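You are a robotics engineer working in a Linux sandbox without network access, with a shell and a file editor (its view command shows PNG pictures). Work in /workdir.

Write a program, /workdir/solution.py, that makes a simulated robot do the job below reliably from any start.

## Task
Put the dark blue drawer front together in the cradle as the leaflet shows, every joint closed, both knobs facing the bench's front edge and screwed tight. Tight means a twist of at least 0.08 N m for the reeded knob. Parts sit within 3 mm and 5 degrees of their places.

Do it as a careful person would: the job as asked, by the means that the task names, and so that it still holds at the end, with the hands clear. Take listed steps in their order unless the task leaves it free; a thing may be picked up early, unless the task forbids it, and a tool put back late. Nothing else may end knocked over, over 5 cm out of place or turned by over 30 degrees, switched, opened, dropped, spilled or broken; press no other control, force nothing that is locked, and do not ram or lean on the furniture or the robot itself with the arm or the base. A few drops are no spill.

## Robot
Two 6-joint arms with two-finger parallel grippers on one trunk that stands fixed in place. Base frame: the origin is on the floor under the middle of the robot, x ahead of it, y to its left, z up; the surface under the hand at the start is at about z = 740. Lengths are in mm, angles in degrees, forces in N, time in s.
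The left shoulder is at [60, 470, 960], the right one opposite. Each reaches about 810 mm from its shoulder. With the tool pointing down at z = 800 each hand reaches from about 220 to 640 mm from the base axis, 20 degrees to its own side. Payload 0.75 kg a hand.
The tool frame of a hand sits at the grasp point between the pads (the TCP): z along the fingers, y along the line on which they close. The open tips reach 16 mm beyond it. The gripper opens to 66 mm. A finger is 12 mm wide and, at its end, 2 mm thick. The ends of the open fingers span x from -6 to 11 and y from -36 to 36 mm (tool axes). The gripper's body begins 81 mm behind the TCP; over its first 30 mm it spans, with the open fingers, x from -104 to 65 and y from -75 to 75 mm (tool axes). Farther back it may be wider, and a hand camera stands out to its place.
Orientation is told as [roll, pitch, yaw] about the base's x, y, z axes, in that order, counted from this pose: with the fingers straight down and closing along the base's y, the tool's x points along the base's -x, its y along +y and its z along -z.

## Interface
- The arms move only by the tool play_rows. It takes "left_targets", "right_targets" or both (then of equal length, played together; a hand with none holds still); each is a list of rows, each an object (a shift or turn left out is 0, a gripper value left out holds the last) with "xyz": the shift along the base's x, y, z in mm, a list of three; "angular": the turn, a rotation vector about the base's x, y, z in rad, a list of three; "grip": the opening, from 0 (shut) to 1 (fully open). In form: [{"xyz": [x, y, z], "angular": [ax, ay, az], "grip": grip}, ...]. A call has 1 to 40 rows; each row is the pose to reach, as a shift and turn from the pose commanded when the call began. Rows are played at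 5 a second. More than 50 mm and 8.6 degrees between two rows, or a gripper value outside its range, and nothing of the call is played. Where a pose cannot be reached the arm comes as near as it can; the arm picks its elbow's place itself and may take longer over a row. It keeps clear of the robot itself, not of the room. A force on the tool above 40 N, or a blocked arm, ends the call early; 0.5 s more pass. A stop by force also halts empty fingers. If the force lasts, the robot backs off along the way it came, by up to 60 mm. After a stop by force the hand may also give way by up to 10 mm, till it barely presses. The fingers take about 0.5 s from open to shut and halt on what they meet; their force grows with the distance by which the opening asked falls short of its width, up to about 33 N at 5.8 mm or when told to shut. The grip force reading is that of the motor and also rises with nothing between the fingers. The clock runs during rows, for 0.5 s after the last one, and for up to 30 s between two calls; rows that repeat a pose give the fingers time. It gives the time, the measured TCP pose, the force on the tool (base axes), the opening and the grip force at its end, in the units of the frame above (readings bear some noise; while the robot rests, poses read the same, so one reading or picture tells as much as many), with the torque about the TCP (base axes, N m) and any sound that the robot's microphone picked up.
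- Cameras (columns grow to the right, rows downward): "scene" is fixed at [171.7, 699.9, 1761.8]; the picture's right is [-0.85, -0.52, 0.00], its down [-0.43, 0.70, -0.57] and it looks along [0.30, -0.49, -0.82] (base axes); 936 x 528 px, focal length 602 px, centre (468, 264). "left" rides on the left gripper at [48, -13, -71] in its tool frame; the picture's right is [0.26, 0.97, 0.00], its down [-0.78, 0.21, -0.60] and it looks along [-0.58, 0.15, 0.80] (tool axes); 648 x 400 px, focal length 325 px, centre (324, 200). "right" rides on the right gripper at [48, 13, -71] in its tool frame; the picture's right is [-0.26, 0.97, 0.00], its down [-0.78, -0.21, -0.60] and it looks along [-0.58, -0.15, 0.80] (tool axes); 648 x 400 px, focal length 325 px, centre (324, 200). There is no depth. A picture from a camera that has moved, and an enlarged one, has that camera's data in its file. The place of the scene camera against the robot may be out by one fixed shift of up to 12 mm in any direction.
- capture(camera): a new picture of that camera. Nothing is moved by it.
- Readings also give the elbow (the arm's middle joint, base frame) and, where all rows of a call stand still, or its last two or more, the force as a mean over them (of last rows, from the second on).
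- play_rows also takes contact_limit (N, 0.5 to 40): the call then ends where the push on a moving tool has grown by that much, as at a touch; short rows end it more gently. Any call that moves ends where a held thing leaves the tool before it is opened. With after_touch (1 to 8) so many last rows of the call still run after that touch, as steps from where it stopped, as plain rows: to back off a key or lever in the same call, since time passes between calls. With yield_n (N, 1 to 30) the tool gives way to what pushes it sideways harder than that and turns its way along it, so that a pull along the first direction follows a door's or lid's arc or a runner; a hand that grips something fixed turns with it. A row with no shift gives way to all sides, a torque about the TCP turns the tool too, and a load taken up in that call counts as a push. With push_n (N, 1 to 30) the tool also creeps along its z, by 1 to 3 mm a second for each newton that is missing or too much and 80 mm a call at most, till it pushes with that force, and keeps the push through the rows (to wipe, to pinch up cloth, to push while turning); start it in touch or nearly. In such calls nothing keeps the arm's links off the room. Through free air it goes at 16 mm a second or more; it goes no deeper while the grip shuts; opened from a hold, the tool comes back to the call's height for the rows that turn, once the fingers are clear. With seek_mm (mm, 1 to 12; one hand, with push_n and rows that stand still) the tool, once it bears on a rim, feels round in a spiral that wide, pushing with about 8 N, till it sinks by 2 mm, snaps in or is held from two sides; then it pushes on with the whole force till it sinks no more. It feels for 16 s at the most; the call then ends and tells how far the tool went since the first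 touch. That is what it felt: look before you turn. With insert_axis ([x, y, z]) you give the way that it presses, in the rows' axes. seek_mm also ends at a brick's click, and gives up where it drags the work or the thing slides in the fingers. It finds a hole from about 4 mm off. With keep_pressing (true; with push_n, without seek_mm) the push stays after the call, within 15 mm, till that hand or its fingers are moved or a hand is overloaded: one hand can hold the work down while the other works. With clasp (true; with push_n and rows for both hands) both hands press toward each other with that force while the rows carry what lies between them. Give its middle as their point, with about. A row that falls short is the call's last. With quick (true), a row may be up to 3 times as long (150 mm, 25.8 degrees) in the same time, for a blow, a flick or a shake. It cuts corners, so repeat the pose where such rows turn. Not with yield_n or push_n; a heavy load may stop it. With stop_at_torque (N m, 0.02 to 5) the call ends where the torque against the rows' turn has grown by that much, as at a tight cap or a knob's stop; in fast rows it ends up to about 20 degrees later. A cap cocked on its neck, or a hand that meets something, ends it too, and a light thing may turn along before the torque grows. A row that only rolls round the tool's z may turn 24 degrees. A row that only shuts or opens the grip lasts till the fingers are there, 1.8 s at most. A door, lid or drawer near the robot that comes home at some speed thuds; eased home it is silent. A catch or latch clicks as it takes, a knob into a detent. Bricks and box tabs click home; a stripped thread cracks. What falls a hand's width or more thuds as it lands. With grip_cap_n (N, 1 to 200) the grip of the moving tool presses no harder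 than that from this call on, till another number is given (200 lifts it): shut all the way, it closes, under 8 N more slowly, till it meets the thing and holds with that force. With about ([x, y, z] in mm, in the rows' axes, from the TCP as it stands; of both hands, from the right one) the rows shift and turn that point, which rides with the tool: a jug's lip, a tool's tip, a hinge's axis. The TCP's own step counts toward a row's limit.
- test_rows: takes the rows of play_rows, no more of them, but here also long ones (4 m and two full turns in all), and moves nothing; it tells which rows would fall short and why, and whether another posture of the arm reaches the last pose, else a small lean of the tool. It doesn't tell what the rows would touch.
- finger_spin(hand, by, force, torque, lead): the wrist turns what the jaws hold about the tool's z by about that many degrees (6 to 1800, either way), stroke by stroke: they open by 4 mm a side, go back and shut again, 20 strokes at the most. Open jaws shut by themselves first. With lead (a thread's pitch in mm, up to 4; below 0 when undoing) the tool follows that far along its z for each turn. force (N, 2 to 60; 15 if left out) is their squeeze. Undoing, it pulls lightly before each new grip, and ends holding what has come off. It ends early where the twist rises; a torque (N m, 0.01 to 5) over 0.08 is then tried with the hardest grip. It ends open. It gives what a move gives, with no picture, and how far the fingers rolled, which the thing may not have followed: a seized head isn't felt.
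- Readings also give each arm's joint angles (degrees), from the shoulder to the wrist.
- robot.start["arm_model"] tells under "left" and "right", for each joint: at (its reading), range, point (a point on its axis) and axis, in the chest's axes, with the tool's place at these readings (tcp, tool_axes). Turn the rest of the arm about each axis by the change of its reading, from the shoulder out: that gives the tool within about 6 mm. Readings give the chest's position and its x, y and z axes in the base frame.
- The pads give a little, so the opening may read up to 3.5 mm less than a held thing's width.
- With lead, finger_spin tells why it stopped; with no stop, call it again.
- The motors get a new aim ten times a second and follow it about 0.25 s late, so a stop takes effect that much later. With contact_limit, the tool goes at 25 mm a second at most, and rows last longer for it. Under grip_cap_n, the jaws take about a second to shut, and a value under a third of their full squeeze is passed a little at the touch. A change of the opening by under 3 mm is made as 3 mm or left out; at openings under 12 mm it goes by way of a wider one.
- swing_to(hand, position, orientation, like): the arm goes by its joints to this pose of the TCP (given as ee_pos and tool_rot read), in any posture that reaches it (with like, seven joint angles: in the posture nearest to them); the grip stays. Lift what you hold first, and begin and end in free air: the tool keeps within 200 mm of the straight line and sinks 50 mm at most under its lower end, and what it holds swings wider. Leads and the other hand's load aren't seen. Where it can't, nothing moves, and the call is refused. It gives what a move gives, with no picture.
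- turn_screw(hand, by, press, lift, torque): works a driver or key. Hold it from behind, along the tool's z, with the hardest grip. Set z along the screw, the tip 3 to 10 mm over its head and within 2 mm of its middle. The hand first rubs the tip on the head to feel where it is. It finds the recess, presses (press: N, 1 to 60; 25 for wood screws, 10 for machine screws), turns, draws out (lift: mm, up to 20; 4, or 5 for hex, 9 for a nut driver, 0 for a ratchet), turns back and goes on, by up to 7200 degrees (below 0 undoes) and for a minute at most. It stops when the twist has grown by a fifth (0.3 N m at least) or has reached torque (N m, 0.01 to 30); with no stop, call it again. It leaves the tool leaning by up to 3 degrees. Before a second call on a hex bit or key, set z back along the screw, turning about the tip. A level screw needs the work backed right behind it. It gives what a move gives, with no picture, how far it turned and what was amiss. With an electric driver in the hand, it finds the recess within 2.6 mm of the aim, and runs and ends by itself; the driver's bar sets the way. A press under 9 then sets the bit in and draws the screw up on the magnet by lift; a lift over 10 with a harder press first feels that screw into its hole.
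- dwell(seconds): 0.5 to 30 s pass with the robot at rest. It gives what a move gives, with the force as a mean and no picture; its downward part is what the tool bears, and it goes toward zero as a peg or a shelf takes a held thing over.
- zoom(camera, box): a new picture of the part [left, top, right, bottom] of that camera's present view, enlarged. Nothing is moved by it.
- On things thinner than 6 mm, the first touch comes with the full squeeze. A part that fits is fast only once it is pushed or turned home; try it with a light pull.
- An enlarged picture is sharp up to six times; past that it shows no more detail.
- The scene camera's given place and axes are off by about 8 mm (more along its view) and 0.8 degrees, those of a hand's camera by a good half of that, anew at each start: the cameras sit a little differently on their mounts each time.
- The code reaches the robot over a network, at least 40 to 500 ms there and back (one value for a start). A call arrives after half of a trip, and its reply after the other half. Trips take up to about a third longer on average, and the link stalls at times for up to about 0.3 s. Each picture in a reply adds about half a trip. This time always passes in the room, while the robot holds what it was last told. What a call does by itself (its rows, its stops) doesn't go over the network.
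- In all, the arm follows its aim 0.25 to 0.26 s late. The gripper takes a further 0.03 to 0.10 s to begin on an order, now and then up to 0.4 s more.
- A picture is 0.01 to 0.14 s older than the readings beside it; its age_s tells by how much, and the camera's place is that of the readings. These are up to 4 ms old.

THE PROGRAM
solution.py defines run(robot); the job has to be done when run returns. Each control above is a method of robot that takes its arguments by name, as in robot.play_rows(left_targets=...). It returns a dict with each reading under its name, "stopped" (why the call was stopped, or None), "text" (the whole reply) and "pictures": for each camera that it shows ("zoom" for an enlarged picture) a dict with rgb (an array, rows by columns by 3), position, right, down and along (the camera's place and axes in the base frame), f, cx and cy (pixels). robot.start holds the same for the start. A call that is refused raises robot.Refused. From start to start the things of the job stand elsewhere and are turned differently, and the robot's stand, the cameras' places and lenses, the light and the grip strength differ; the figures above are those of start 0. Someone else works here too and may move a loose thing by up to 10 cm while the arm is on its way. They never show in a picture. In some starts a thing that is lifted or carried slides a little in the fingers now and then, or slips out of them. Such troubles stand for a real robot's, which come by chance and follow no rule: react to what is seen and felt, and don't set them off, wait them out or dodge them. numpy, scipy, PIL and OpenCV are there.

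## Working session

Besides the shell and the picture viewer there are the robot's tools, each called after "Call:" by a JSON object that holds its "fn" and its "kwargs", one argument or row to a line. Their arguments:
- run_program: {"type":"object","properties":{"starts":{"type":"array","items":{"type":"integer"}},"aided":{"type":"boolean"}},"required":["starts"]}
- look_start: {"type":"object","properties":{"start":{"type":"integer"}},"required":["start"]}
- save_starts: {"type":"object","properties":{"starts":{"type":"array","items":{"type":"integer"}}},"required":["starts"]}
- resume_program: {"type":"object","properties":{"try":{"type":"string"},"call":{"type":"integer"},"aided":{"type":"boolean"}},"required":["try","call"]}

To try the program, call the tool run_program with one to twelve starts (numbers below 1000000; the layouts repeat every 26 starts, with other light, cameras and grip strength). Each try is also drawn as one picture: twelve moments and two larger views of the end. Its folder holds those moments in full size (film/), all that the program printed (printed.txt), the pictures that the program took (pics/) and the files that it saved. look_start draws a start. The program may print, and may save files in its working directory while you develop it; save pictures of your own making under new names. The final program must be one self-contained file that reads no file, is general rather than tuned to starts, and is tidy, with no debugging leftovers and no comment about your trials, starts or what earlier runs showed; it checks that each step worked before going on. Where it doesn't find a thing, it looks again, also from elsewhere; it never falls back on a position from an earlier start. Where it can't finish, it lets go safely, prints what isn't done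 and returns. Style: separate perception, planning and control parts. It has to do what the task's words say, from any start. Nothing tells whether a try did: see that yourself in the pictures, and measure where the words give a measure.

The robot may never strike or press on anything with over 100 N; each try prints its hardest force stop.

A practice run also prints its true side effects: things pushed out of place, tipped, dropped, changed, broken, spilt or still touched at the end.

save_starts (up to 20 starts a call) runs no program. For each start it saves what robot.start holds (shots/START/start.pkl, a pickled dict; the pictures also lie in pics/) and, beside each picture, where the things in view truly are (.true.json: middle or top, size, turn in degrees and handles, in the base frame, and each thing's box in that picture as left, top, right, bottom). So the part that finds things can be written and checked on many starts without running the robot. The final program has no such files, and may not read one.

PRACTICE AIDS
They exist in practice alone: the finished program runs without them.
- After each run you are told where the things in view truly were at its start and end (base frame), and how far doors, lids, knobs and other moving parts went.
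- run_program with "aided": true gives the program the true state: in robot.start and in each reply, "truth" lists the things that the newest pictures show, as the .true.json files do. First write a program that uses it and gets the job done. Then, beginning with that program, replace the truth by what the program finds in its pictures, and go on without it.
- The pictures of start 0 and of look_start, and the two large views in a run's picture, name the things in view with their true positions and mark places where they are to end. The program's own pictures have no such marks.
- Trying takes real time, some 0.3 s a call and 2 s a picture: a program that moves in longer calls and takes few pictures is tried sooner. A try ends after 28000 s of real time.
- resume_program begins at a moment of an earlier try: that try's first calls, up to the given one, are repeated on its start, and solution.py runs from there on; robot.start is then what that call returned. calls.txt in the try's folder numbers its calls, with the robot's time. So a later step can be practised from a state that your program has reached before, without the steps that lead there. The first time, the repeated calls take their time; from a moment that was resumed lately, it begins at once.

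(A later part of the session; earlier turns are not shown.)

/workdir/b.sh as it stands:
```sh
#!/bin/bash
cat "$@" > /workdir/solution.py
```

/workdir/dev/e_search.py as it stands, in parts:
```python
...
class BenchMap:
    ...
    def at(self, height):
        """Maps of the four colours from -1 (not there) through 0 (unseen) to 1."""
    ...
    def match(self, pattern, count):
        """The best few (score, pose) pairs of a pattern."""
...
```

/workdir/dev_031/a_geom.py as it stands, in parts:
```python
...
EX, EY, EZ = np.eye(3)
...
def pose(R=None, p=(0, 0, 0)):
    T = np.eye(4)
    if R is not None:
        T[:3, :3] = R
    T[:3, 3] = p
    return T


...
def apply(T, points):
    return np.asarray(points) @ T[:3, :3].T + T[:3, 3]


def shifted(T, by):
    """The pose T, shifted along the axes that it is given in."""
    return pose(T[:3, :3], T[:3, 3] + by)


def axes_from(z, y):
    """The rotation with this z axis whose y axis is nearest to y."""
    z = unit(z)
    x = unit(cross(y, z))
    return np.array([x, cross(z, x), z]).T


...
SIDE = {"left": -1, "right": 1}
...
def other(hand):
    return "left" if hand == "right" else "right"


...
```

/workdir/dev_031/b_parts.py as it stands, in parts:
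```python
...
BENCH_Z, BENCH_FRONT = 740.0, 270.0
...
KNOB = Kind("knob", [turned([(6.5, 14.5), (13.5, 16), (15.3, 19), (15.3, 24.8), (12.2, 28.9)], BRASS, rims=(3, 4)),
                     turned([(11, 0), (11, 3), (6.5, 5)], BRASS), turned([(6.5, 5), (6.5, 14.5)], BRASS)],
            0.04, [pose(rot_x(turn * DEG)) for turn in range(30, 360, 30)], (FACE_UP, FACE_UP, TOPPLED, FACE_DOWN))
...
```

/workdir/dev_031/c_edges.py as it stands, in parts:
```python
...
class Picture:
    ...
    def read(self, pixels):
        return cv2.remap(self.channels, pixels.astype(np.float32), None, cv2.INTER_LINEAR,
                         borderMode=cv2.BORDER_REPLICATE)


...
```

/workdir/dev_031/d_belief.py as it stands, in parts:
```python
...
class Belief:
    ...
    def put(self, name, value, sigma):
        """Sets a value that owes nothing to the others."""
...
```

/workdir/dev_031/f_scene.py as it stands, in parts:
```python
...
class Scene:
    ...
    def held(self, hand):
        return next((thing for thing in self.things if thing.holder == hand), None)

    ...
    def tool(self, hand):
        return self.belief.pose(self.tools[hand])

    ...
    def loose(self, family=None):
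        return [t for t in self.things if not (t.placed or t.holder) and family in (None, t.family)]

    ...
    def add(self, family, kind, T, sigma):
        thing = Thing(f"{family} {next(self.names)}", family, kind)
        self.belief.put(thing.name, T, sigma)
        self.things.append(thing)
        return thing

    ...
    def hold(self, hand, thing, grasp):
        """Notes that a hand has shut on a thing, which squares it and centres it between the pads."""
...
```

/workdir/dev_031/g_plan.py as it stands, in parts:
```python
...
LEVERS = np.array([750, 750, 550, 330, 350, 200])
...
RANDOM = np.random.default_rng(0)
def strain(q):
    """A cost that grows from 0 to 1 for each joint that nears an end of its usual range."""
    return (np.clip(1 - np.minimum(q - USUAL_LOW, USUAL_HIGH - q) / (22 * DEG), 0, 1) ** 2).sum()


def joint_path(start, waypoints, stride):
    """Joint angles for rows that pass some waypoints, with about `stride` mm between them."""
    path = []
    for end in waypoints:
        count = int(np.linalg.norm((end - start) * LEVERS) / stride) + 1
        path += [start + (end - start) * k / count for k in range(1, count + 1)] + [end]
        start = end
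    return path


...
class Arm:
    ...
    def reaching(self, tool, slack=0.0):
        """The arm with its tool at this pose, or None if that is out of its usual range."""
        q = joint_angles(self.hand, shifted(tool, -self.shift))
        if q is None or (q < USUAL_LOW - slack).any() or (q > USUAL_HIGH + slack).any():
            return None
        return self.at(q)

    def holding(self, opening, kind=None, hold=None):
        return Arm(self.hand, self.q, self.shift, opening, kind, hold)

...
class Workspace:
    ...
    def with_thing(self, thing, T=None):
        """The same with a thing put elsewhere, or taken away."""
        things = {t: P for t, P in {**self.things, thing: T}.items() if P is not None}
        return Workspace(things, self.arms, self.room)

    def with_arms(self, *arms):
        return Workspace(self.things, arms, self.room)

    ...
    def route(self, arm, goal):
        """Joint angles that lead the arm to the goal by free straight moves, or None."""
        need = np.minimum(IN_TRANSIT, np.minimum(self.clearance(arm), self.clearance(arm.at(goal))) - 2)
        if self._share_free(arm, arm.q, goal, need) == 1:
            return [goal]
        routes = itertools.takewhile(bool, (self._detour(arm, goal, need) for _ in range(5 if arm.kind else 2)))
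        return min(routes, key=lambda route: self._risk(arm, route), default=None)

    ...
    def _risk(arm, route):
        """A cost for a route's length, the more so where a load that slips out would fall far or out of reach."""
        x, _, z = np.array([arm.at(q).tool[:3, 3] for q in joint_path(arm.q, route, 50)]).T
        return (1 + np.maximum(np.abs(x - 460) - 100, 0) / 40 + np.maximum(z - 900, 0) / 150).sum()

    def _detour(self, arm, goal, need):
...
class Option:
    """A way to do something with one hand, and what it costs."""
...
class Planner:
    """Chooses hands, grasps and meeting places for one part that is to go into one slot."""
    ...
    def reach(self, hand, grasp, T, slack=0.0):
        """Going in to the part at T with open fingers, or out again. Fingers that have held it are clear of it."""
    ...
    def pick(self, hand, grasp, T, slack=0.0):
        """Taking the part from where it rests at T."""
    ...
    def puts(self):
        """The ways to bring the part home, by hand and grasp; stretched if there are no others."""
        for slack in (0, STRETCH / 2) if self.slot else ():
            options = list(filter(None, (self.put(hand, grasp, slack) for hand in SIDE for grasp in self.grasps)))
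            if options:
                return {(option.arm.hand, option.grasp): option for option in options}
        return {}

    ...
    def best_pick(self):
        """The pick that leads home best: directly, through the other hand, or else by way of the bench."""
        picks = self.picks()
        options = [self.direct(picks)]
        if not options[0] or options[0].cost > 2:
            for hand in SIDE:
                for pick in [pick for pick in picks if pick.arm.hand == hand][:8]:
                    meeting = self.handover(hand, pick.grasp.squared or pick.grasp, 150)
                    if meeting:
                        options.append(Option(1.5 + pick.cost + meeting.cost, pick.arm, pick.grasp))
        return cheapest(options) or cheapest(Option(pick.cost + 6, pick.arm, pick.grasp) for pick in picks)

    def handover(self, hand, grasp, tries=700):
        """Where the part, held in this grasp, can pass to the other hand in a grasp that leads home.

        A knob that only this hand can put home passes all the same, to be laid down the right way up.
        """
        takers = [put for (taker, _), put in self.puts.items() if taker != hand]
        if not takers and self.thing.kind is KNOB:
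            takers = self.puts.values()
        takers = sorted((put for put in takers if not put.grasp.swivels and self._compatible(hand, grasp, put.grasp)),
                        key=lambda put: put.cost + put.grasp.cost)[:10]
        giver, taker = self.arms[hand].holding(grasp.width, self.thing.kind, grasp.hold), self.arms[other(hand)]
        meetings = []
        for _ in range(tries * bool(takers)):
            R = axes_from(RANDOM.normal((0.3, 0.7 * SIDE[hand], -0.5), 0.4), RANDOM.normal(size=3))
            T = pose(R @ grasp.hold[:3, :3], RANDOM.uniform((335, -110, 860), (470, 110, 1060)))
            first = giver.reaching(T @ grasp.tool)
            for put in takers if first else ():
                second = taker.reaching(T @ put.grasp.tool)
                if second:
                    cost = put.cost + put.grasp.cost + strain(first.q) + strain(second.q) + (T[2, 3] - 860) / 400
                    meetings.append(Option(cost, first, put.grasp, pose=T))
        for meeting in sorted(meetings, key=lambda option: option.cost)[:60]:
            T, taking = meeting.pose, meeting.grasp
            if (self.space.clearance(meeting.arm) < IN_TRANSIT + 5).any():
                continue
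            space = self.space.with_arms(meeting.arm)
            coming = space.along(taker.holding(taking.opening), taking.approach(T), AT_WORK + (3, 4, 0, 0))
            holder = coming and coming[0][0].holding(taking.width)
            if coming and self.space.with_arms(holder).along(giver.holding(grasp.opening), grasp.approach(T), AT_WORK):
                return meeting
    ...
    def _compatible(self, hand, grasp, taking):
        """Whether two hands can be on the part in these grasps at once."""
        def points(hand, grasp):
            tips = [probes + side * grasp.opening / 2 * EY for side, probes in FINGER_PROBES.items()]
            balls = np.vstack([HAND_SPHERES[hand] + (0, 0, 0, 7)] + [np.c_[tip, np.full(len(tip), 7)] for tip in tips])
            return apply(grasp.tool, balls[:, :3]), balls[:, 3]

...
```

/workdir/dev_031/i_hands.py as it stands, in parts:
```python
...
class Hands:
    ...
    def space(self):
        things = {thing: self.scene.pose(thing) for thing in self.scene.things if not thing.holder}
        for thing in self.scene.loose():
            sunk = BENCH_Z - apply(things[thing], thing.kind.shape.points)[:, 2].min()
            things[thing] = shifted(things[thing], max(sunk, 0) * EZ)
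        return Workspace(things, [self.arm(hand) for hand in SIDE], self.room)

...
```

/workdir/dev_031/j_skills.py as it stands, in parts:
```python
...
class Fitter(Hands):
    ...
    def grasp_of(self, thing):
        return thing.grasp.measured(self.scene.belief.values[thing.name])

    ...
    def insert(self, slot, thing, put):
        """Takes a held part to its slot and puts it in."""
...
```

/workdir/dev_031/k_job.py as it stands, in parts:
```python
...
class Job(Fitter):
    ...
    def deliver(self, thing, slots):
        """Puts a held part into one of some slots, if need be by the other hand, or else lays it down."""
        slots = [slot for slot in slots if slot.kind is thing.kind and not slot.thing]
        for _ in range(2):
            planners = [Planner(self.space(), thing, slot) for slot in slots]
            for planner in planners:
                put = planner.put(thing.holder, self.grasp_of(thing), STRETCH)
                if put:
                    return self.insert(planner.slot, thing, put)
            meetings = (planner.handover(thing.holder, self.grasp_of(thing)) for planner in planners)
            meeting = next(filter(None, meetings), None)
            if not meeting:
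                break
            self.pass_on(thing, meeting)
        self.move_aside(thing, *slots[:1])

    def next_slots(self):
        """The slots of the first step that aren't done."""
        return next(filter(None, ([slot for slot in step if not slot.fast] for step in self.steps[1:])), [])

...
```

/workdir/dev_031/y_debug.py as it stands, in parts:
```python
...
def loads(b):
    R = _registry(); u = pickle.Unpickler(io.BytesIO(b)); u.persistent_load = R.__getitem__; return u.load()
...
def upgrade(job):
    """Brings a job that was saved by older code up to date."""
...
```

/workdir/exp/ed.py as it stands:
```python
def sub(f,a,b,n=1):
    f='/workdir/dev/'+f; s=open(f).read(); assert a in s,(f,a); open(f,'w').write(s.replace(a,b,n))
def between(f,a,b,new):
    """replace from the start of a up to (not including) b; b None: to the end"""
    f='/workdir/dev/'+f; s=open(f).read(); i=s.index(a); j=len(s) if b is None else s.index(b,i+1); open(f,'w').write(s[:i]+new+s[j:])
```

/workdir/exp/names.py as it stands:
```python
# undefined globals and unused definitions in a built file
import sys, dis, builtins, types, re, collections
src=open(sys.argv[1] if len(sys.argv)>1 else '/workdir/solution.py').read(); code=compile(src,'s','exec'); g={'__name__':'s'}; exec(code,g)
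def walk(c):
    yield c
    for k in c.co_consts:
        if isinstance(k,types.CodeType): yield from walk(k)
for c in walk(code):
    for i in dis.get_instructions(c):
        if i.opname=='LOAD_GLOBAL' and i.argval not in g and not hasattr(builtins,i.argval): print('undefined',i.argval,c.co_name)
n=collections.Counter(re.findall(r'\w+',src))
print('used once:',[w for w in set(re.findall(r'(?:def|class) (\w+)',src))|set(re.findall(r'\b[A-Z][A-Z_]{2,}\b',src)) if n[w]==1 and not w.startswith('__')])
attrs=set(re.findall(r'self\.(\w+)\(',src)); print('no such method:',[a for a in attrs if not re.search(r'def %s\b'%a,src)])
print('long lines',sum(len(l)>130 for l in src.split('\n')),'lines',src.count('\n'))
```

```bash
cd /workdir && cat > exp/x2.py <<'EOF'
"""meeting places and routes of hand-overs, from stored states"""
import sys; sys.path.insert(0,'/workdir/exp')
from off import *
import re
def cases(pat):
    for d in sorted(glob.glob(f'/workdir/runs/{pat}')):
        last=None; seen=set()
        for l in open(d+'/log.txt'):
            m=re.match(r'\[(\d+) \d+\] (\w+) ?(\w+)?',l)
            if not m: continue
            if m[2]=='checkpoint': last=int(m[1])
            if m[2]=='PASS' and m[3] not in seen:
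                seen.add(m[3]); yield m[3],glob.glob(d+'/state%04d_*.pkl'%last)[0]
def stats(arm,route):
    path=joint_path(arm.q,route,38); P=np.array([apply(arm.at(q).tool@arm.hold,arm.kind.probes) for q in path])
    return 'n%2d cx%3.0f..%3.0f x%3.0f z%4.0f'%(len(path),P[:,:,0].mean(1).min(),P[:,:,0].mean(1).max(),P[:,:,0].min(),P[:,:,2].mean(1).max())
if __name__=='__main__':
  rows=[]
  for fam,f in cases(sys.argv[1]):
    if fam not in sys.argv[2]: continue
    job=upgrade(loads(open(f,'rb').read())); S=job.scene
    slots=job.next_slots(); sp=job.space()
    if any(S.held(h) for h in SIDE): continue
    opts=[(Planner(sp,t,sl),t,sl) for t in S.loose() for sl in slots if t.kind is sl.kind]
    t0=time.time()
    opts=[(o,P) for P,t,sl in opts if (o:=P.best_pick())]
    o,P=min(opts,key=lambda x:x[0].cost); thing=P.thing; g=o.grasp.squared or o.grasp; h=o.arm.hand
    m=P.handover(h,g)
    if not m: print(f[14:26],fam,'no meeting'); continue
    pts=apply(m.pose,thing.kind.probes)
    arm=o.arm.reaching(shifted(S.pose(thing)@g.tool,45*EZ),0.2).holding(g.width,thing.kind,g.hold)
    sp2=sp.with_thing(thing).with_arms()
    r=sp2.route(arm,m.arm.q); put=P.puts[other(h),m.grasp]
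    tk=P.arms[other(h)].holding(m.grasp.width,thing.kind,m.grasp.hold).reaching(m.pose@m.grasp.tool)
    r2=sp2.route(tk,put.arm.q)
    rows.append((*m.pose[:3,3],pts[:,0].min(),strain(m.arm.q)+strain(tk.q),put.cost+put.grasp.cost))
    print(f[14:26],fam,m.pose[:3,3].round(),'xmin %.0f zspan %.0f'%(pts[:,0].min(),np.ptp(pts[:,2])),'cost %.1f'%m.cost,'|',r and stats(arm,r),'|',r2 and stats(tk,r2),'%.0fs'%(time.time()-t0),flush=True)
  print(np.mean(rows,0),np.min(rows,0),np.max(rows,0))
EOF
time python3 exp/x2.py '0[23][90]_start*' rail
```

```text
029_start100 rail [370.  44. 917.] xmin 235 zspan 252 cost 0.3 | n39 cx315..370 x161 z1120 | n36 cx384..479 x237 z1002 7s
029_start79/ rail [349.  23. 923.] xmin 195 zspan 256 cost 0.8 | n24 cx315..421 x194 z 983 | n37 cx366..476 x217 z 976 7s
029_start81/ rail [ 357. -106.  879.] xmin 201 zspan 204 cost 0.2 | n16 cx348..357 x201 z 879 | n25 cx341..478 x204 z1010 3s
029_start82/ rail [382. 107. 891.] xmin 221 zspan 159 cost 0.8 | n44 cx347..452 x221 z 895 | n41 cx382..527 x203 z1018 9s
029_start85/ rail [364.  58. 872.] xmin 248 zspan 187 cost 1.5 | n11 cx364..369 x248 z 872 | n25 cx366..518 x256 z 977 2s
029_start87/ rail [384.  91. 923.] xmin 361 zspan 264 cost 0.3 | n26 cx335..408 x309 z 923 | n20 cx385..470 x363 z1001 4s
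029_start89/ rail [352. -25. 875.] xmin 312 zspan 90 cost 0.2 | n45 cx318..435 x224 z 932 | n10 cx367..469 x332 z 976 5s
029_start90/ rail [ 394. -100.  941.] xmin 248 zspan 257 cost 1.6 | n36 cx331..394 x189 z 986 | n41 cx406..537 x260 z 992 6s
029_start92/ rail [369. -80. 871.] xmin 214 zspan 72 cost 0.7 | n43 cx326..369 x192 z 993 | n33 cx368..480 x197 z1096 7s
029_start94/ rail [339. -27. 873.] xmin 320 zspan 193 cost 0.2 | n42 cx316..407 x227 z 949 | n17 cx342..468 x324 z 976 7s
029_start96/ rail [382. -26. 937.] xmin 240 zspan 225 cost 0.3 | n42 cx330..399 x162 z1048 | n32 cx387..474 x222 z1024 7s
030_start104 rail [337. -19. 868.] xmin 196 zspan 258 cost 0.1 | n18 cx324..406 x196 z 923 | n31 cx333..464 x198 z 976 5s
030_start106 rail [350.  93. 917.] xmin 210 zspan 86 cost 1.5 | n41 cx324..391 x210 z1031 | n14 cx358..477 x227 z 976 7s
030_start109 rail [355. 108. 886.] xmin 270 zspan 224 cost 0.2 | n13 cx332..356 x270 z 886 | n22 cx357..472 x280 z1002 2s
030_start110 rail [383.  11. 911.] xmin 327 zspan 116 cost 0.2 | n32 cx344..383 x305 z 925 | n 9 cx399..477 x353 z 975 4s
030_start112 rail [364.  90. 905.] xmin 216 zspan 260 cost 0.3 | n28 cx330..378 x181 z1013 | n31 cx361..464 x218 z1032 7s
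030_start114 rail [360.  59. 900.] xmin 269 zspan 256 cost 1.0 | n17 cx322..361 x265 z 900 | n29 cx351..467 x273 z 976 4s
030_start119 rail [350. -57. 865.] xmin 339 zspan 180 cost 0.1 | n42 cx330..417 x223 z 935 | n16 cx357..468 x345 z 976 8s
030_start121 rail [362. 109. 929.] xmin 201 zspan 218 cost 0.3 | n35 cx327..364 x158 z1062 | n35 cx373..473 x206 z1009 7s
030_start123 rail [346.   1. 860.] xmin 283 zspan 121 cost 0.2 | n44 cx325..453 x195 z 944 | n12 cx354..470 x299 z 976 6s
030_start124 rail [386. -76. 911.] xmin 284 zspan 177 cost 1.6 | n13 cx330..386 x262 z 911 | n25 cx343..482 x263 z 976 3s
030_start125 rail [363.  46. 922.] xmin 274 zspan 201 cost 0.9 | n13 cx323..363 x274 z 922 | n20 cx365..466 x283 z 976 3s
030_start129 rail [346. -75. 866.] xmin 190 zspan 88 cost 0.8 | n37 cx340..372 x186 z 980 | n19 cx360..524 x210 z 977 5s
[362.77  10.81 897.55 254.53   0.02   0.5 ] [ 336.57 -106.05  860.39  190.47    0.      0.12] [393.74 108.68 940.8  361.08   0.09   1.39]
real	2m6.986s
user	2m3.857s
sys	0m0.324s
```

```bash
cd /workdir && python3 - <<'EOF'
import sys; sys.path.insert(0,'/workdir/exp')
from ed import *
sub('g_plan.py','''def joint_path(''','''def exposure(points):
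    """A cost for holding a part so that, if it slips out, it falls far, off the bench or out of reach."""
    x, _, z = points.mean(0)
    overhang = BENCH_FRONT + 40 - points[:, 0].min()
    return max(abs(x - 460) - 100, 0) / 40 + max(z - 870, 0) / 150 + max(overhang, 0) / 80


def joint_path(''')
sub('g_plan.py','''        """A cost for a route's length, the more so where a load that slips out would fall far or out of reach."""
        x, _, z = np.array([arm.at(q).tool[:3, 3] for q in joint_path(arm.q, route, 50)]).T
        return (1 + np.maximum(np.abs(x - 460) - 100, 0) / 40 + np.maximum(z - 900, 0) / 150).sum()
''','''        """A cost for a route's length, the more so where the load is exposed."""
        steps = [arm.at(q) for q in joint_path(arm.q, route, 50)]
        return sum(1 + exposure(apply(step.tool @ arm.hold, arm.kind.probes)) if arm.kind else 1 for step in steps)
''')
sub('g_plan.py','''            first = giver.reaching(T @ grasp.tool)
            for put in takers if first else ():
                second = taker.reaching(T @ put.grasp.tool)
                if second:
                    cost = put.cost + put.grasp.cost + strain(first.q) + strain(second.q) + (T[2, 3] - 860) / 400
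                    meetings.append(Option(cost, first, put.grasp, pose=T))
''','''            first, risk = giver.reaching(T @ grasp.tool), exposure(apply(T, self.thing.kind.probes))
            for put in takers if first else ():
                second = taker.reaching(T @ put.grasp.tool)
                if second:
                    way = np.abs(second.q - put.arm.q) @ LEVERS * (put.arm.hand != hand) / 4000
                    cost = put.cost + put.grasp.cost + strain(first.q) + strain(second.q) + 0.6 * risk + way
                    meetings.append(Option(cost, first, put.grasp, pose=T))
''')
EOF
time python3 exp/x2.py '0[23][90]_start*' rail
```

```text
029_start100 rail [397.  58. 947.] xmin 299 zspan 186 cost 1.3 | n11 cx324..397 x278 z 947 | n15 cx397..474 x308 z 976 3s
029_start79/ rail [375. -69. 988.] xmin 320 zspan 269 cost 1.4 | n19 cx313..375 x273 z 988 | n14 cx376..476 x330 z 988 2s
029_start81/ rail [370.  33. 874.] xmin 351 zspan 58 cost 0.3 | n39 cx337..437 x210 z 947 | n10 cx385..478 x365 z 976 6s
029_start82/ rail [455. -20. 977.] xmin 418 zspan 63 cost 1.2 | n45 cx370..485 x271 z1058 | n 6 cx459..473 x427 z 976 5s
029_start85/ rail [429.  17. 927.] xmin 408 zspan 191 cost 2.2 | n20 cx369..439 x345 z 927 | n14 cx433..518 x410 z 992 2s
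029_start87/ rail [440.  74. 948.] xmin 303 zspan 99 cost 0.7 | n19 cx346..440 x303 z1020 | n 9 cx440..470 x316 z 976 2s
029_start89/ rail [352. -25. 875.] xmin 312 zspan 90 cost 0.4 | n43 cx315..420 x223 z 942 | n10 cx367..469 x332 z 976 5s
029_start90/ rail [423.  -2. 908.] xmin 403 zspan 165 cost 1.7 | n31 cx323..423 x288 z 939 | n19 cx426..479 x407 z 977 3s
029_start92/ rail [351. -11. 987.] xmin 313 zspan 84 cost 1.4 | n42 cx342..390 x232 z 987 | n 7 cx374..480 x342 z 985 5s
029_start94/ rail [369.  48. 969.] xmin 293 zspan 273 cost 0.9 | n12 cx313..369 x250 z 969 | n17 cx360..468 x298 z 976 2s
029_start96/ rail [455. -60. 975.] xmin 347 zspan 222 cost 1.1 | n47 cx333..455 x220 z1045 | n34 cx450..474 x304 z1055 8s
030_start104 rail [371. -63. 900.] xmin 287 zspan 106 cost 1.5 | n50 cx318..458 x287 z1022 | n 9 cx385..464 x311 z 976 5s
030_start106 rail [377.  82. 884.] xmin 344 zspan 180 cost 1.1 | n44 cx328..438 x213 z 939 | n15 cx374..477 x329 z 976 7s
030_start109 rail [463.  -5. 970.] xmin 356 zspan 306 cost 0.8 | n14 cx342..463 x308 z 970 | n22 cx411..472 x334 z 984 4s
030_start110 rail [367. 103. 904.] xmin 295 zspan 216 cost 0.7 | n14 cx347..367 x294 z 904 | n16 cx365..477 x303 z 975 2s
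030_start112 rail [432.  28. 946.] xmin 271 zspan 164 cost 1.2 | n23 cx333..432 x271 z1079 | n17 cx421..464 x276 z 976 3s
030_start114 rail [453.  21. 974.] xmin 361 zspan 101 cost 1.6 | n11 cx328..453 x284 z 974 | n10 cx448..467 x366 z 976 2s
030_start119 rail [388.  61. 945.] xmin 355 zspan 130 cost 0.6 | n43 cx327..457 x208 z 976 | n12 cx396..468 x366 z 976 5s
030_start121 rail [368.  98. 970.] xmin 324 zspan 145 cost 0.9 | n39 cx365..416 x265 z 997 | n 8 cx382..473 x342 z 976 4s
030_start123 rail [436.  58. 945.] xmin 329 zspan 108 cost 0.7 | n15 cx333..436 x303 z1011 | n10 cx436..470 x339 z 976 2s
030_start124 rail [364. -36. 871.] xmin 291 zspan 82 cost 1.8 | n40 cx330..390 x239 z 970 | n10 cx378..482 x313 z 976 6s
030_start125 rail [353.  19. 910.] xmin 295 zspan 57 cost 1.3 | n43 cx318..410 x202 z 990 | n13 cx364..466 x310 z 976 5s
030_start129 rail [464. -98. 913.] xmin 314 zspan 107 cost 1.3 | n37 cx378..464 x253 z1037 | n16 cx468..524 x326 z 977 4s
[402.32  13.53 935.03 329.99   0.07   0.53] [351.4  -98.05 870.84 270.96   0.     0.12] [463.91 102.77 987.61 418.45   0.39   1.75]
real	1m31.607s
user	1m30.884s
sys	0m0.153s
```

```bash
cd /workdir && python3 - <<'EOF'
import sys; sys.path.insert(0,'/workdir/exp')
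from ed import *
sub('g_plan.py','''            first, risk = giver.reaching(T @ grasp.tool), exposure(apply(T, self.thing.kind.probes))
''','''            first = giver.reaching(T @ grasp.tool)
            risk = exposure(apply(T, self.thing.kind.probes)) + max(T[0, 3] - front_x + 80, 0) / 60
''')
sub('g_plan.py','''        meetings = []
        for _ in range(tries * bool(takers)):
''','''        meetings, front_x = [], self.slot and self.space.things[self.slot.base.thing][0, 3]
        for _ in range(tries * bool(takers)):
''')
sub('g_plan.py','tries=700','tries=1200')
EOF
time python3 exp/x2.py '0[23][90]_start*' rail,upright,panel,knob
```

```text
029_start100 upright [357.  13. 900.] xmin 329 zspan 80 cost 0.8 | n30 cx318..371 x287 z 900 | n18 cx357..470 x326 z 904 3s
029_start100 rail [374.  44. 878.] xmin 356 zspan 48 cost 0.8 | n27 cx314..391 x289 z 878 | n 9 cx390..474 x373 z 976 4s
029_start79/ upright [390. -56. 899.] xmin 332 zspan 84 cost 0.7 | n16 cx389..571 x332 z 900 | n11 cx392..472 x334 z 903 2s
029_start79/ rail [430.   8. 953.] xmin 371 zspan 108 cost 0.9 | n44 cx320..517 x248 z 996 | n 5 cx442..476 x397 z 976 4s
029_start81/ upright [374.  60. 865.] xmin 333 zspan 101 cost 0.6 | n24 cx317..374 x292 z 865 | n13 cx377..470 x336 z 904 3s
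029_start81/ panel [376. -41. 928.] xmin 347 zspan 155 cost 0.7 | n35 cx375..590 x347 z 975 | n11 cx386..471 x361 z1013 3s
029_start81/ rail [387. -30. 926.] xmin 311 zspan 239 cost 1.0 | n28 cx342..387 x171 z 926 | n29 cx396..478 x294 z 976 4s
029_start82/ upright [384. -81. 868.] xmin 341 zspan 100 cost 0.5 | n32 cx371..388 x303 z 891 | n16 cx385..471 x341 z 903 4s
029_start82/ rail [381. -99. 898.] xmin 323 zspan 164 cost 0.6 | n48 cx348..425 x238 z 979 | n21 cx385..473 x329 z 976 6s
029_start85/ upright [386.   1. 881.] xmin 363 zspan 122 cost 0.7 | n27 cx351..440 x318 z 881 | n17 cx397..522 x374 z 904 2s
029_start85/ rail [384.  47. 875.] xmin 312 zspan 76 cost 1.9 | n44 cx368..475 x297 z1073 | n17 cx393..518 x326 z 977 4s
029_start87/ panel [387. -79. 872.] xmin 324 zspan 113 cost 0.8 | n39 cx387..577 x324 z 911 | n25 cx357..473 x297 z1012 4s
029_start87/ rail [362. -12. 918.] xmin 345 zspan 56 cost 0.6 | n39 cx328..382 x304 z 945 | n11 cx376..470 x360 z 976 3s
029_start89/ upright [391.  25. 871.] xmin 337 zspan 79 cost 0.7 | n28 cx390..548 x337 z 976 | n12 cx391..474 x337 z 904 3s
029_start89/ rail [359. -64. 879.] xmin 293 zspan 146 cost 0.5 | n50 cx325..475 x292 z1036 | n12 cx368..469 x308 z 976 5s
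029_start90/ upright [361.  70. 870.] xmin 329 zspan 129 cost 0.5 | n22 cx323..361 x296 z 870 | n16 cx371..477 x340 z 904 2s
029_start90/ rail [378. -31. 930.] xmin 342 zspan 105 cost 1.8 | n41 cx328..421 x238 z1102 | n10 cx390..479 x357 z 977 3s
029_start92/ upright [401. -41. 872.] xmin 348 zspan 97 cost 0.6 | n27 cx401..602 x348 z 941 | n11 cx404..481 x352 z 903 3s
029_start92/ panel [367.  28. 873.] xmin 300 zspan 56 cost 1.0 | n25 cx340..607 x268 z 997 | n30 cx329..480 x260 z1012 4s
029_start92/ rail [389. -32. 996.] xmin 359 zspan 224 cost 1.1 | n17 cx335..389 x299 z 996 | n10 cx399..480 x373 z 990 2s
029_start94/ upright [395. -17. 897.] xmin 366 zspan 107 cost 0.7 | n35 cx353..400 x321 z 928 | n14 cx398..474 x369 z 904 4s
029_start94/ panel [392. -10. 916.] xmin 336 zspan 140 cost 0.9 | n35 cx391..570 x336 z 980 | n20 cx377..469 x332 z1013 4s
029_start94/ rail [412.  69. 918.] xmin 389 zspan 134 cost 0.8 | n47 cx319..474 x208 z1046 | n11 cx417..468 x397 z 976 5s
029_start96/ rail [367. 105. 924.] xmin 339 zspan 101 cost 0.6 | n44 cx327..439 x244 z1063 | n13 cx376..474 x351 z 976 5s
030_start104 upright [367.   6. 864.] xmin 339 zspan 104 cost 0.6 | n29 cx337..536 x311 z1035 | n17 cx373..459 x346 z 903 3s
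030_start104 panel [382.  38. 900.] xmin 353 zspan 156 cost 0.9 | n36 cx381..583 x353 z1069 | n26 cx339..461 x300 z1012 4s
030_start104 rail [371.  91. 954.] xmin 292 zspan 107 cost 0.8 | n 9 cx315..371 x278 z 954 | n10 cx377..464 x307 z 976 1s
030_start104 knob [351.   8. 929.] xmin 333 zspan 42 cost 1.7 | n20 cx332..400 x311 z 924 | n64 cx333..431 x313 z1066 7s
030_start106 upright [380. -45. 895.] xmin 340 zspan 117 cost 0.6 | n23 cx355..408 x329 z 895 | n12 cx383..476 x345 z 904 3s
030_start106 rail [376.  92. 905.] xmin 326 zspan 92 cost 1.7 | n52 cx338..480 x305 z1180 | n15 cx388..477 x342 z 976 6s
030_start109 upright [393. -13. 899.] xmin 360 zspan 130 cost 0.8 | n32 cx336..393 x292 z 948 | n12 cx400..472 x368 z 904 3s
030_start109 rail [394.  42. 952.] xmin 314 zspan 243 cost 0.7 | n12 cx334..394 x279 z 952 | n16 cx392..472 x319 z 976 2s
030_start110 upright [368.  42. 865.] xmin 306 zspan 54 cost 1.0 | n25 cx368..601 x306 z 918 | n12 cx373..480 x308 z 903 3s
030_start110 rail [389.  63. 910.] xmin 363 zspan 99 cost 0.7 | n40 cx348..404 x308 z 956 | n13 cx398..477 x372 z 975 4s
030_start112 upright [360.  55. 874.] xmin 327 zspan 123 cost 0.6 | n25 cx326..371 x301 z 874 | n14 cx370..462 x339 z 904 1s
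030_start112 rail [386. -17. 946.] xmin 339 zspan 117 cost 0.6 | n42 cx321..421 x190 z1016 | n 9 cx396..464 x355 z 976 5s
030_start114 upright [393. -74. 884.] xmin 354 zspan 118 cost 0.7 | n29 cx321..406 x296 z 948 | n19 cx395..470 x354 z 904 3s
030_start114 rail [398.  19. 969.] xmin 311 zspan 109 cost 1.5 | n 9 cx328..398 x281 z 969 | n13 cx398..467 x318 z 976 1s
030_start119 upright [381.  78. 904.] xmin 335 zspan 110 cost 0.7 | n25 cx380..555 x335 z1031 | n11 cx388..470 x344 z 903 3s
030_start119 rail [368.  53. 957.] xmin 301 zspan 206 cost 0.7 | n11 cx327..368 x275 z 957 | n12 cx371..468 x313 z 976 1s
030_start121 panel [362.  87. 865.] xmin 299 zspan 127 cost 0.9 | n38 cx362..546 x299 z1006 | n16 cx367..469 x309 z1013 4s
030_start121 rail [358.  17. 893.] xmin 331 zspan 84 cost 0.4 | n38 cx340..377 x315 z 893 | n 7 cx379..473 x355 z 976 5s
030_start123 upright [372. -66. 862.] xmin 314 zspan 122 cost 0.6 | n33 cx372..539 x314 z 996 | n10 cx381..466 x326 z 903 4s
030_start123 panel [368.  24. 910.] xmin 312 zspan 138 cost 1.0 | n47 cx367..615 x312 z1003 | n13 cx373..466 x322 z1013 5s
030_start123 rail [388.  11. 930.] xmin 328 zspan 270 cost 1.3 | n17 cx328..388 x288 z 930 | n14 cx378..470 x324 z 976 4s
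030_start124 upright [394. -30. 867.] xmin 352 zspan 106 cost 0.8 | n22 cx330..400 x305 z 867 | n20 cx396..494 x353 z 903 3s
030_start124 rail [376.  27. 902.] xmin 345 zspan 93 cost 1.7 | n43 cx333..409 x273 z 959 | n14 cx384..482 x355 z 976 5s
030_start125 upright [369.  -6. 868.] xmin 335 zspan 57 cost 0.7 | n29 cx318..370 x291 z 870 | n25 cx334..465 x288 z 903 4s
030_start125 rail [400.  26. 961.] xmin 357 zspan 112 cost 1.3 | n21 cx325..408 x300 z 961 | n 8 cx409..466 x372 z 976 1s
030_start129 upright [420. -66. 878.] xmin 358 zspan 92 cost 0.9 | n31 cx419..657 x358 z1004 | n12 cx427..523 x366 z 905 3s
030_start129 panel [394. -39. 889.] xmin 312 zspan 72 cost 1.4 | n34 cx393..655 x312 z 890 | n21 cx398..524 x317 z1014 3s
030_start129 rail [351.  14. 870.] xmin 323 zspan 51 cost 1.1 | n41 cx351..450 x284 z 938 | n11 cx369..524 x345 z 977 4s
[380.6    6.06 902.17 334.33   0.06   0.44] [350.59 -98.99 862.34 292.29   0.     0.12] [429.78 105.25 996.5  389.13   0.38   1.39]
real	3m1.913s
user	3m0.925s
sys	0m0.283s
```

```bash
cd /workdir && python3 - <<'EOF'
import sys; sys.path.insert(0,'/workdir/exp')
from ed import *
sub('g_plan.py','''                    meeting = self.handover(hand, pick.grasp.squared or pick.grasp, 150)
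                    if meeting:
                        options.append(Option(1.5 + pick.cost + meeting.cost, pick.arm, pick.grasp))
''','''                    meeting = self.handover(pick.arm, pick.grasp.squared or pick.grasp, 200)
                    if meeting:
                        options.append(Option(0.5 + pick.cost + meeting.cost, pick.arm, pick.grasp))
''')
between('g_plan.py','''    def handover(self''','''        for meeting in sorted(meetings''','''    def handover(self, arm, grasp, tries=1200):
        """Where the part, held by an arm in this grasp, can pass to the other hand in a grasp that leads home.

        A knob that only this hand can put home passes all the same, to be laid down the right way up.
        """
        hand, kind, meetings = arm.hand, self.thing.kind, []
        takers = [put for (taker, _), put in self.puts.items() if taker != hand]
        if not takers and kind is KNOB:
            takers = self.puts.values()
        takers = sorted((put for put in takers if not put.grasp.swivels and self._compatible(hand, grasp, put.grasp)),
                        key=lambda put: put.cost + put.grasp.cost)[:10]
        giver, taker = arm.holding(grasp.width, kind, grasp.hold), self.arms[other(hand)]
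        for _ in range(tries * bool(takers)):
            R = axes_from(RANDOM.normal((0.3, 0.7 * SIDE[hand], -0.5), 0.4), RANDOM.normal(size=3))
            T = pose(R @ grasp.hold[:3, :3], RANDOM.uniform((335, -110, 860), (470, 110, 1060)))
            first = giver.reaching(T @ grasp.tool)
            over_front = max(T[0, 3] + 80 - self.space.things[self.slot.base.thing][0, 3], 0)
            risk = 0.6 * exposure(apply(T, kind.probes)) + over_front / 100
            for put in takers if first else ():
                second = taker.reaching(T @ put.grasp.tool)
                if second:
                    ways = np.abs(first.q - arm.q) + np.abs(second.q - put.arm.q) * (put.arm.hand != hand)
                    cost = put.cost + put.grasp.cost + strain(first.q) + strain(second.q) + risk + ways @ LEVERS / 3000
                    meetings.append(Option(cost, first, put.grasp, pose=T))
''')
sub('k_job.py','planner.handover(thing.holder, self.grasp_of(thing))','planner.handover(self.arm(thing.holder), self.grasp_of(thing))')
EOF
sed -i 's/m=P.handover(h,g)/m=P.handover(o.arm,g)/' exp/x2.py; sed -n '/def handover/,/def _compatible/p' dev/g_plan.py; time python3 exp/x2.py '0[23][90]_start*' rail,panel,knob
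```

```text
    def handover(self, arm, grasp, tries=1200):
        """Where the part, held by an arm in this grasp, can pass to the other hand in a grasp that leads home.

        A knob that only this hand can put home passes all the same, to be laid down the right way up.
        """
        hand, kind, meetings = arm.hand, self.thing.kind, []
        takers = [put for (taker, _), put in self.puts.items() if taker != hand]
        if not takers and kind is KNOB:
            takers = self.puts.values()
        takers = sorted((put for put in takers if not put.grasp.swivels and self._compatible(hand, grasp, put.grasp)),
                        key=lambda put: put.cost + put.grasp.cost)[:10]
        giver, taker = arm.holding(grasp.width, kind, grasp.hold), self.arms[other(hand)]
        for _ in range(tries * bool(takers)):
            R = axes_from(RANDOM.normal((0.3, 0.7 * SIDE[hand], -0.5), 0.4), RANDOM.normal(size=3))
            T = pose(R @ grasp.hold[:3, :3], RANDOM.uniform((335, -110, 860), (470, 110, 1060)))
            first = giver.reaching(T @ grasp.tool)
            over_front = max(T[0, 3] + 80 - self.space.things[self.slot.base.thing][0, 3], 0)
            risk = 0.6 * exposure(apply(T, kind.probes)) + over_front / 100
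            for put in takers if first else ():
                second = taker.reaching(T @ put.grasp.tool)
                if second:
                    ways = np.abs(first.q - arm.q) + np.abs(second.q - put.arm.q) * (put.arm.hand != hand)
                    cost = put.cost + put.grasp.cost + strain(first.q) + strain(second.q) + risk + ways @ LEVERS / 3000
                    meetings.append(Option(cost, first, put.grasp, pose=T))
        for meeting in sorted(meetings, key=lambda option: option.cost)[:60]:
            T, taking = meeting.pose, meeting.grasp
            if (self.space.clearance(meeting.arm) < IN_TRANSIT + 5).any():
                continue
            space = self.space.with_arms(meeting.arm)
            coming = space.along(taker.holding(taking.opening), taking.approach(T), AT_WORK + (3, 4, 0, 0))
            holder = coming and coming[0][0].holding(taking.width)
            if coming and self.space.with_arms(holder).along(giver.holding(grasp.opening), grasp.approach(T), AT_WORK):
                return meeting
        return None

    def _compatible(self, hand, grasp, taking):
029_start100 rail [397.  58. 947.] xmin 299 zspan 186 cost 1.1 | n10 cx323..397 x275 z 947 | n15 cx396..474 x309 z 976 2s
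029_start79/ rail [370.  33. 874.] xmin 351 zspan 58 cost 1.6 | n38 cx313..399 x199 z 925 | n10 cx384..476 x367 z 976 6s
029_start81/ panel [391.  78. 904.] xmin 324 zspan 94 cost 1.4 | n28 cx391..590 x324 z1018 | n24 cx363..471 x304 z1013 3s
029_start81/ rail [397.  83. 980.] xmin 272 zspan 69 cost 1.4 | n11 cx353..397 x272 z 980 | n12 cx401..478 x285 z 976 2s
029_start82/ rail [ 374.   20. 1001.] xmin 291 zspan 177 cost 1.3 | n14 cx368..374 x291 z1001 | n10 cx379..473 x307 z 993 1s
029_start85/ rail [441.  87. 931.] xmin 322 zspan 269 cost 2.5 | n11 cx369..441 x275 z 931 | n29 cx400..518 x324 z 977 4s
029_start87/ panel [376. -60. 902.] xmin 317 zspan 139 cost 1.5 | n26 cx377..575 x307 z 903 | n27 cx385..482 x330 z1020 6s
029_start87/ rail [381.  37. 913.] xmin 345 zspan 240 cost 1.1 | n25 cx328..385 x296 z 913 | n13 cx382..470 x343 z 987 4s
029_start89/ rail [414.  87. 993.] xmin 343 zspan 184 cost 1.5 | n15 cx323..414 x288 z 993 | n11 cx417..469 x354 z 990 2s
029_start90/ rail [377.  82. 884.] xmin 344 zspan 180 cost 2.6 | n43 cx329..394 x220 z 979 | n15 cx374..479 x329 z 977 8s
029_start92/ panel [417.  37. 979.] xmin 333 zspan 35 cost 1.6 | n16 cx417..607 x333 z 979 | n18 cx389..480 x313 z1012 2s
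029_start92/ rail [391.  20. 913.] xmin 341 zspan 136 cost 1.3 | n43 cx336..419 x217 z 943 | n 9 cx393..480 x349 z 976 7s
029_start94/ panel [ 388.  -13. 1001.] xmin 311 zspan 87 cost 1.6 | n20 cx388..570 x311 z1002 | n17 cx365..469 x300 z1013 3s
029_start94/ rail [383.  51. 997.] xmin 317 zspan 203 cost 1.1 | n13 cx317..383 x281 z 997 | n10 cx388..468 x331 z 989 1s
029_start96/ rail [392.  17. 980.] xmin 280 zspan 159 cost 1.3 | n13 cx329..392 x277 z 980 | n11 cx394..474 x294 z 976 2s
030_start104 panel [371.  61. 950.] xmin 285 zspan 55 cost 1.6 | n20 cx371..581 x285 z1016 | n17 cx361..461 x276 z1012 2s
030_start104 rail [395.  45. 968.] xmin 322 zspan 305 cost 1.3 | n12 cx310..395 x245 z 968 | n19 cx362..464 x318 z 976 3s
030_start104 knob [351. -11. 909.] xmin 330 zspan 44 cost 2.2 | n25 cx325..398 x304 z 908 | n56 cx325..425 x307 z 996 8s
030_start106 rail [370.  40. 920.] xmin 305 zspan 127 cost 2.5 | n58 cx336..551 x298 z1203 | n12 cx381..477 x320 z 976 6s
030_start109 rail [411.  60. 953.] xmin 309 zspan 58 cost 1.7 | n10 cx344..411 x309 z1002 | n11 cx412..472 x317 z 976 2s
030_start110 rail [369.   5. 973.] xmin 321 zspan 221 cost 1.1 | n21 cx347..369 x310 z 973 | n11 cx370..477 x328 z 975 2s
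030_start112 rail [387. -75. 910.] xmin 293 zspan 165 cost 1.4 | n14 cx331..387 x293 z 910 | n17 cx390..464 x304 z 976 4s
030_start114 rail [404.  75. 896.] xmin 369 zspan 204 cost 2.0 | n44 cx317..455 x185 z 981 | n 9 cx413..467 x391 z 976 5s
030_start119 rail [419.  95. 974.] xmin 367 zspan 181 cost 1.3 | n11 cx333..419 x302 z 974 | n 9 cx421..468 x377 z 976 2s
030_start121 panel [384.  37. 948.] xmin 339 zspan 138 cost 1.4 | n30 cx383..535 x339 z1035 | n10 cx393..469 x354 z1013 4s
030_start121 rail [375.  83. 873.] xmin 308 zspan 124 cost 1.4 | n46 cx371..495 x269 z1040 | n14 cx382..473 x321 z 976 6s
030_start123 panel [381.  89. 875.] xmin 330 zspan 112 cost 1.4 | n42 cx381..622 x330 z1068 | n 9 cx393..466 x347 z1013 4s
030_start123 rail [393. 103. 943.] xmin 314 zspan 332 cost 1.4 | n12 cx327..393 x241 z 943 | n27 cx358..470 x299 z 976 3s
030_start124 rail [401.  43. 867.] xmin 349 zspan 171 cost 2.0 | n22 cx334..426 x277 z 867 | n 9 cx408..482 x362 z 976 3s
030_start125 rail [351. 100. 861.] xmin 311 zspan 80 cost 1.9 | n57 cx320..581 x283 z1076 | n16 cx360..466 x325 z 976 7s
030_start129 panel [384. -14. 932.] xmin 349 zspan 163 cost 2.1 | n31 cx383..661 x349 z1001 | n11 cx397..524 x363 z1014 3s
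030_start129 rail [449.  99. 940.] xmin 383 zspan 59 cost 1.9 | n12 cx388..449 x357 z 940 | n 8 cx458..524 x399 z 977 1s
[390.16  45.36 934.03 324.13   0.06   0.47] [350.52 -75.33 861.49 272.36   0.     0.12] [ 449.32  103.48 1001.39  383.08    0.34    1.39]
real	2m0.285s
user	1m58.396s
sys	0m0.282s
```

```bash
cd /workdir && python3 exp/r3.py | awk '{print}' | grep -E "start(124|148|85|139|53) " ; ./b.sh dev/[a-k]_*.py && python3 exp/names.py; awk 'length>120' solution.py | wc -l; ./b.sh dev/[a-z]_*.py
```

```text
028_start53 1 ([739.0, 452.0], -10.5)  0.3s
029_start85 7 ([684.0, 348.0], 9.8)  0.3s
031_start139 9 ([549.0, 494.0], -0.0) [11. -5.  4. -5.] 0.3s
031_start148 18 ([591.0, 421.0], -9.8) [4. 8. 2. 8.] 0.4s
030_start124 20 ([559.0, 379.0], -1.5) [-10.  16.   1.  16.] 0.3s
used once: ['BORDER_REPLICATE', 'OPENBLAS_NUM_THREADS', 'BORDER_CONSTANT']
no such method: []
long lines 0 lines 3261
0
```

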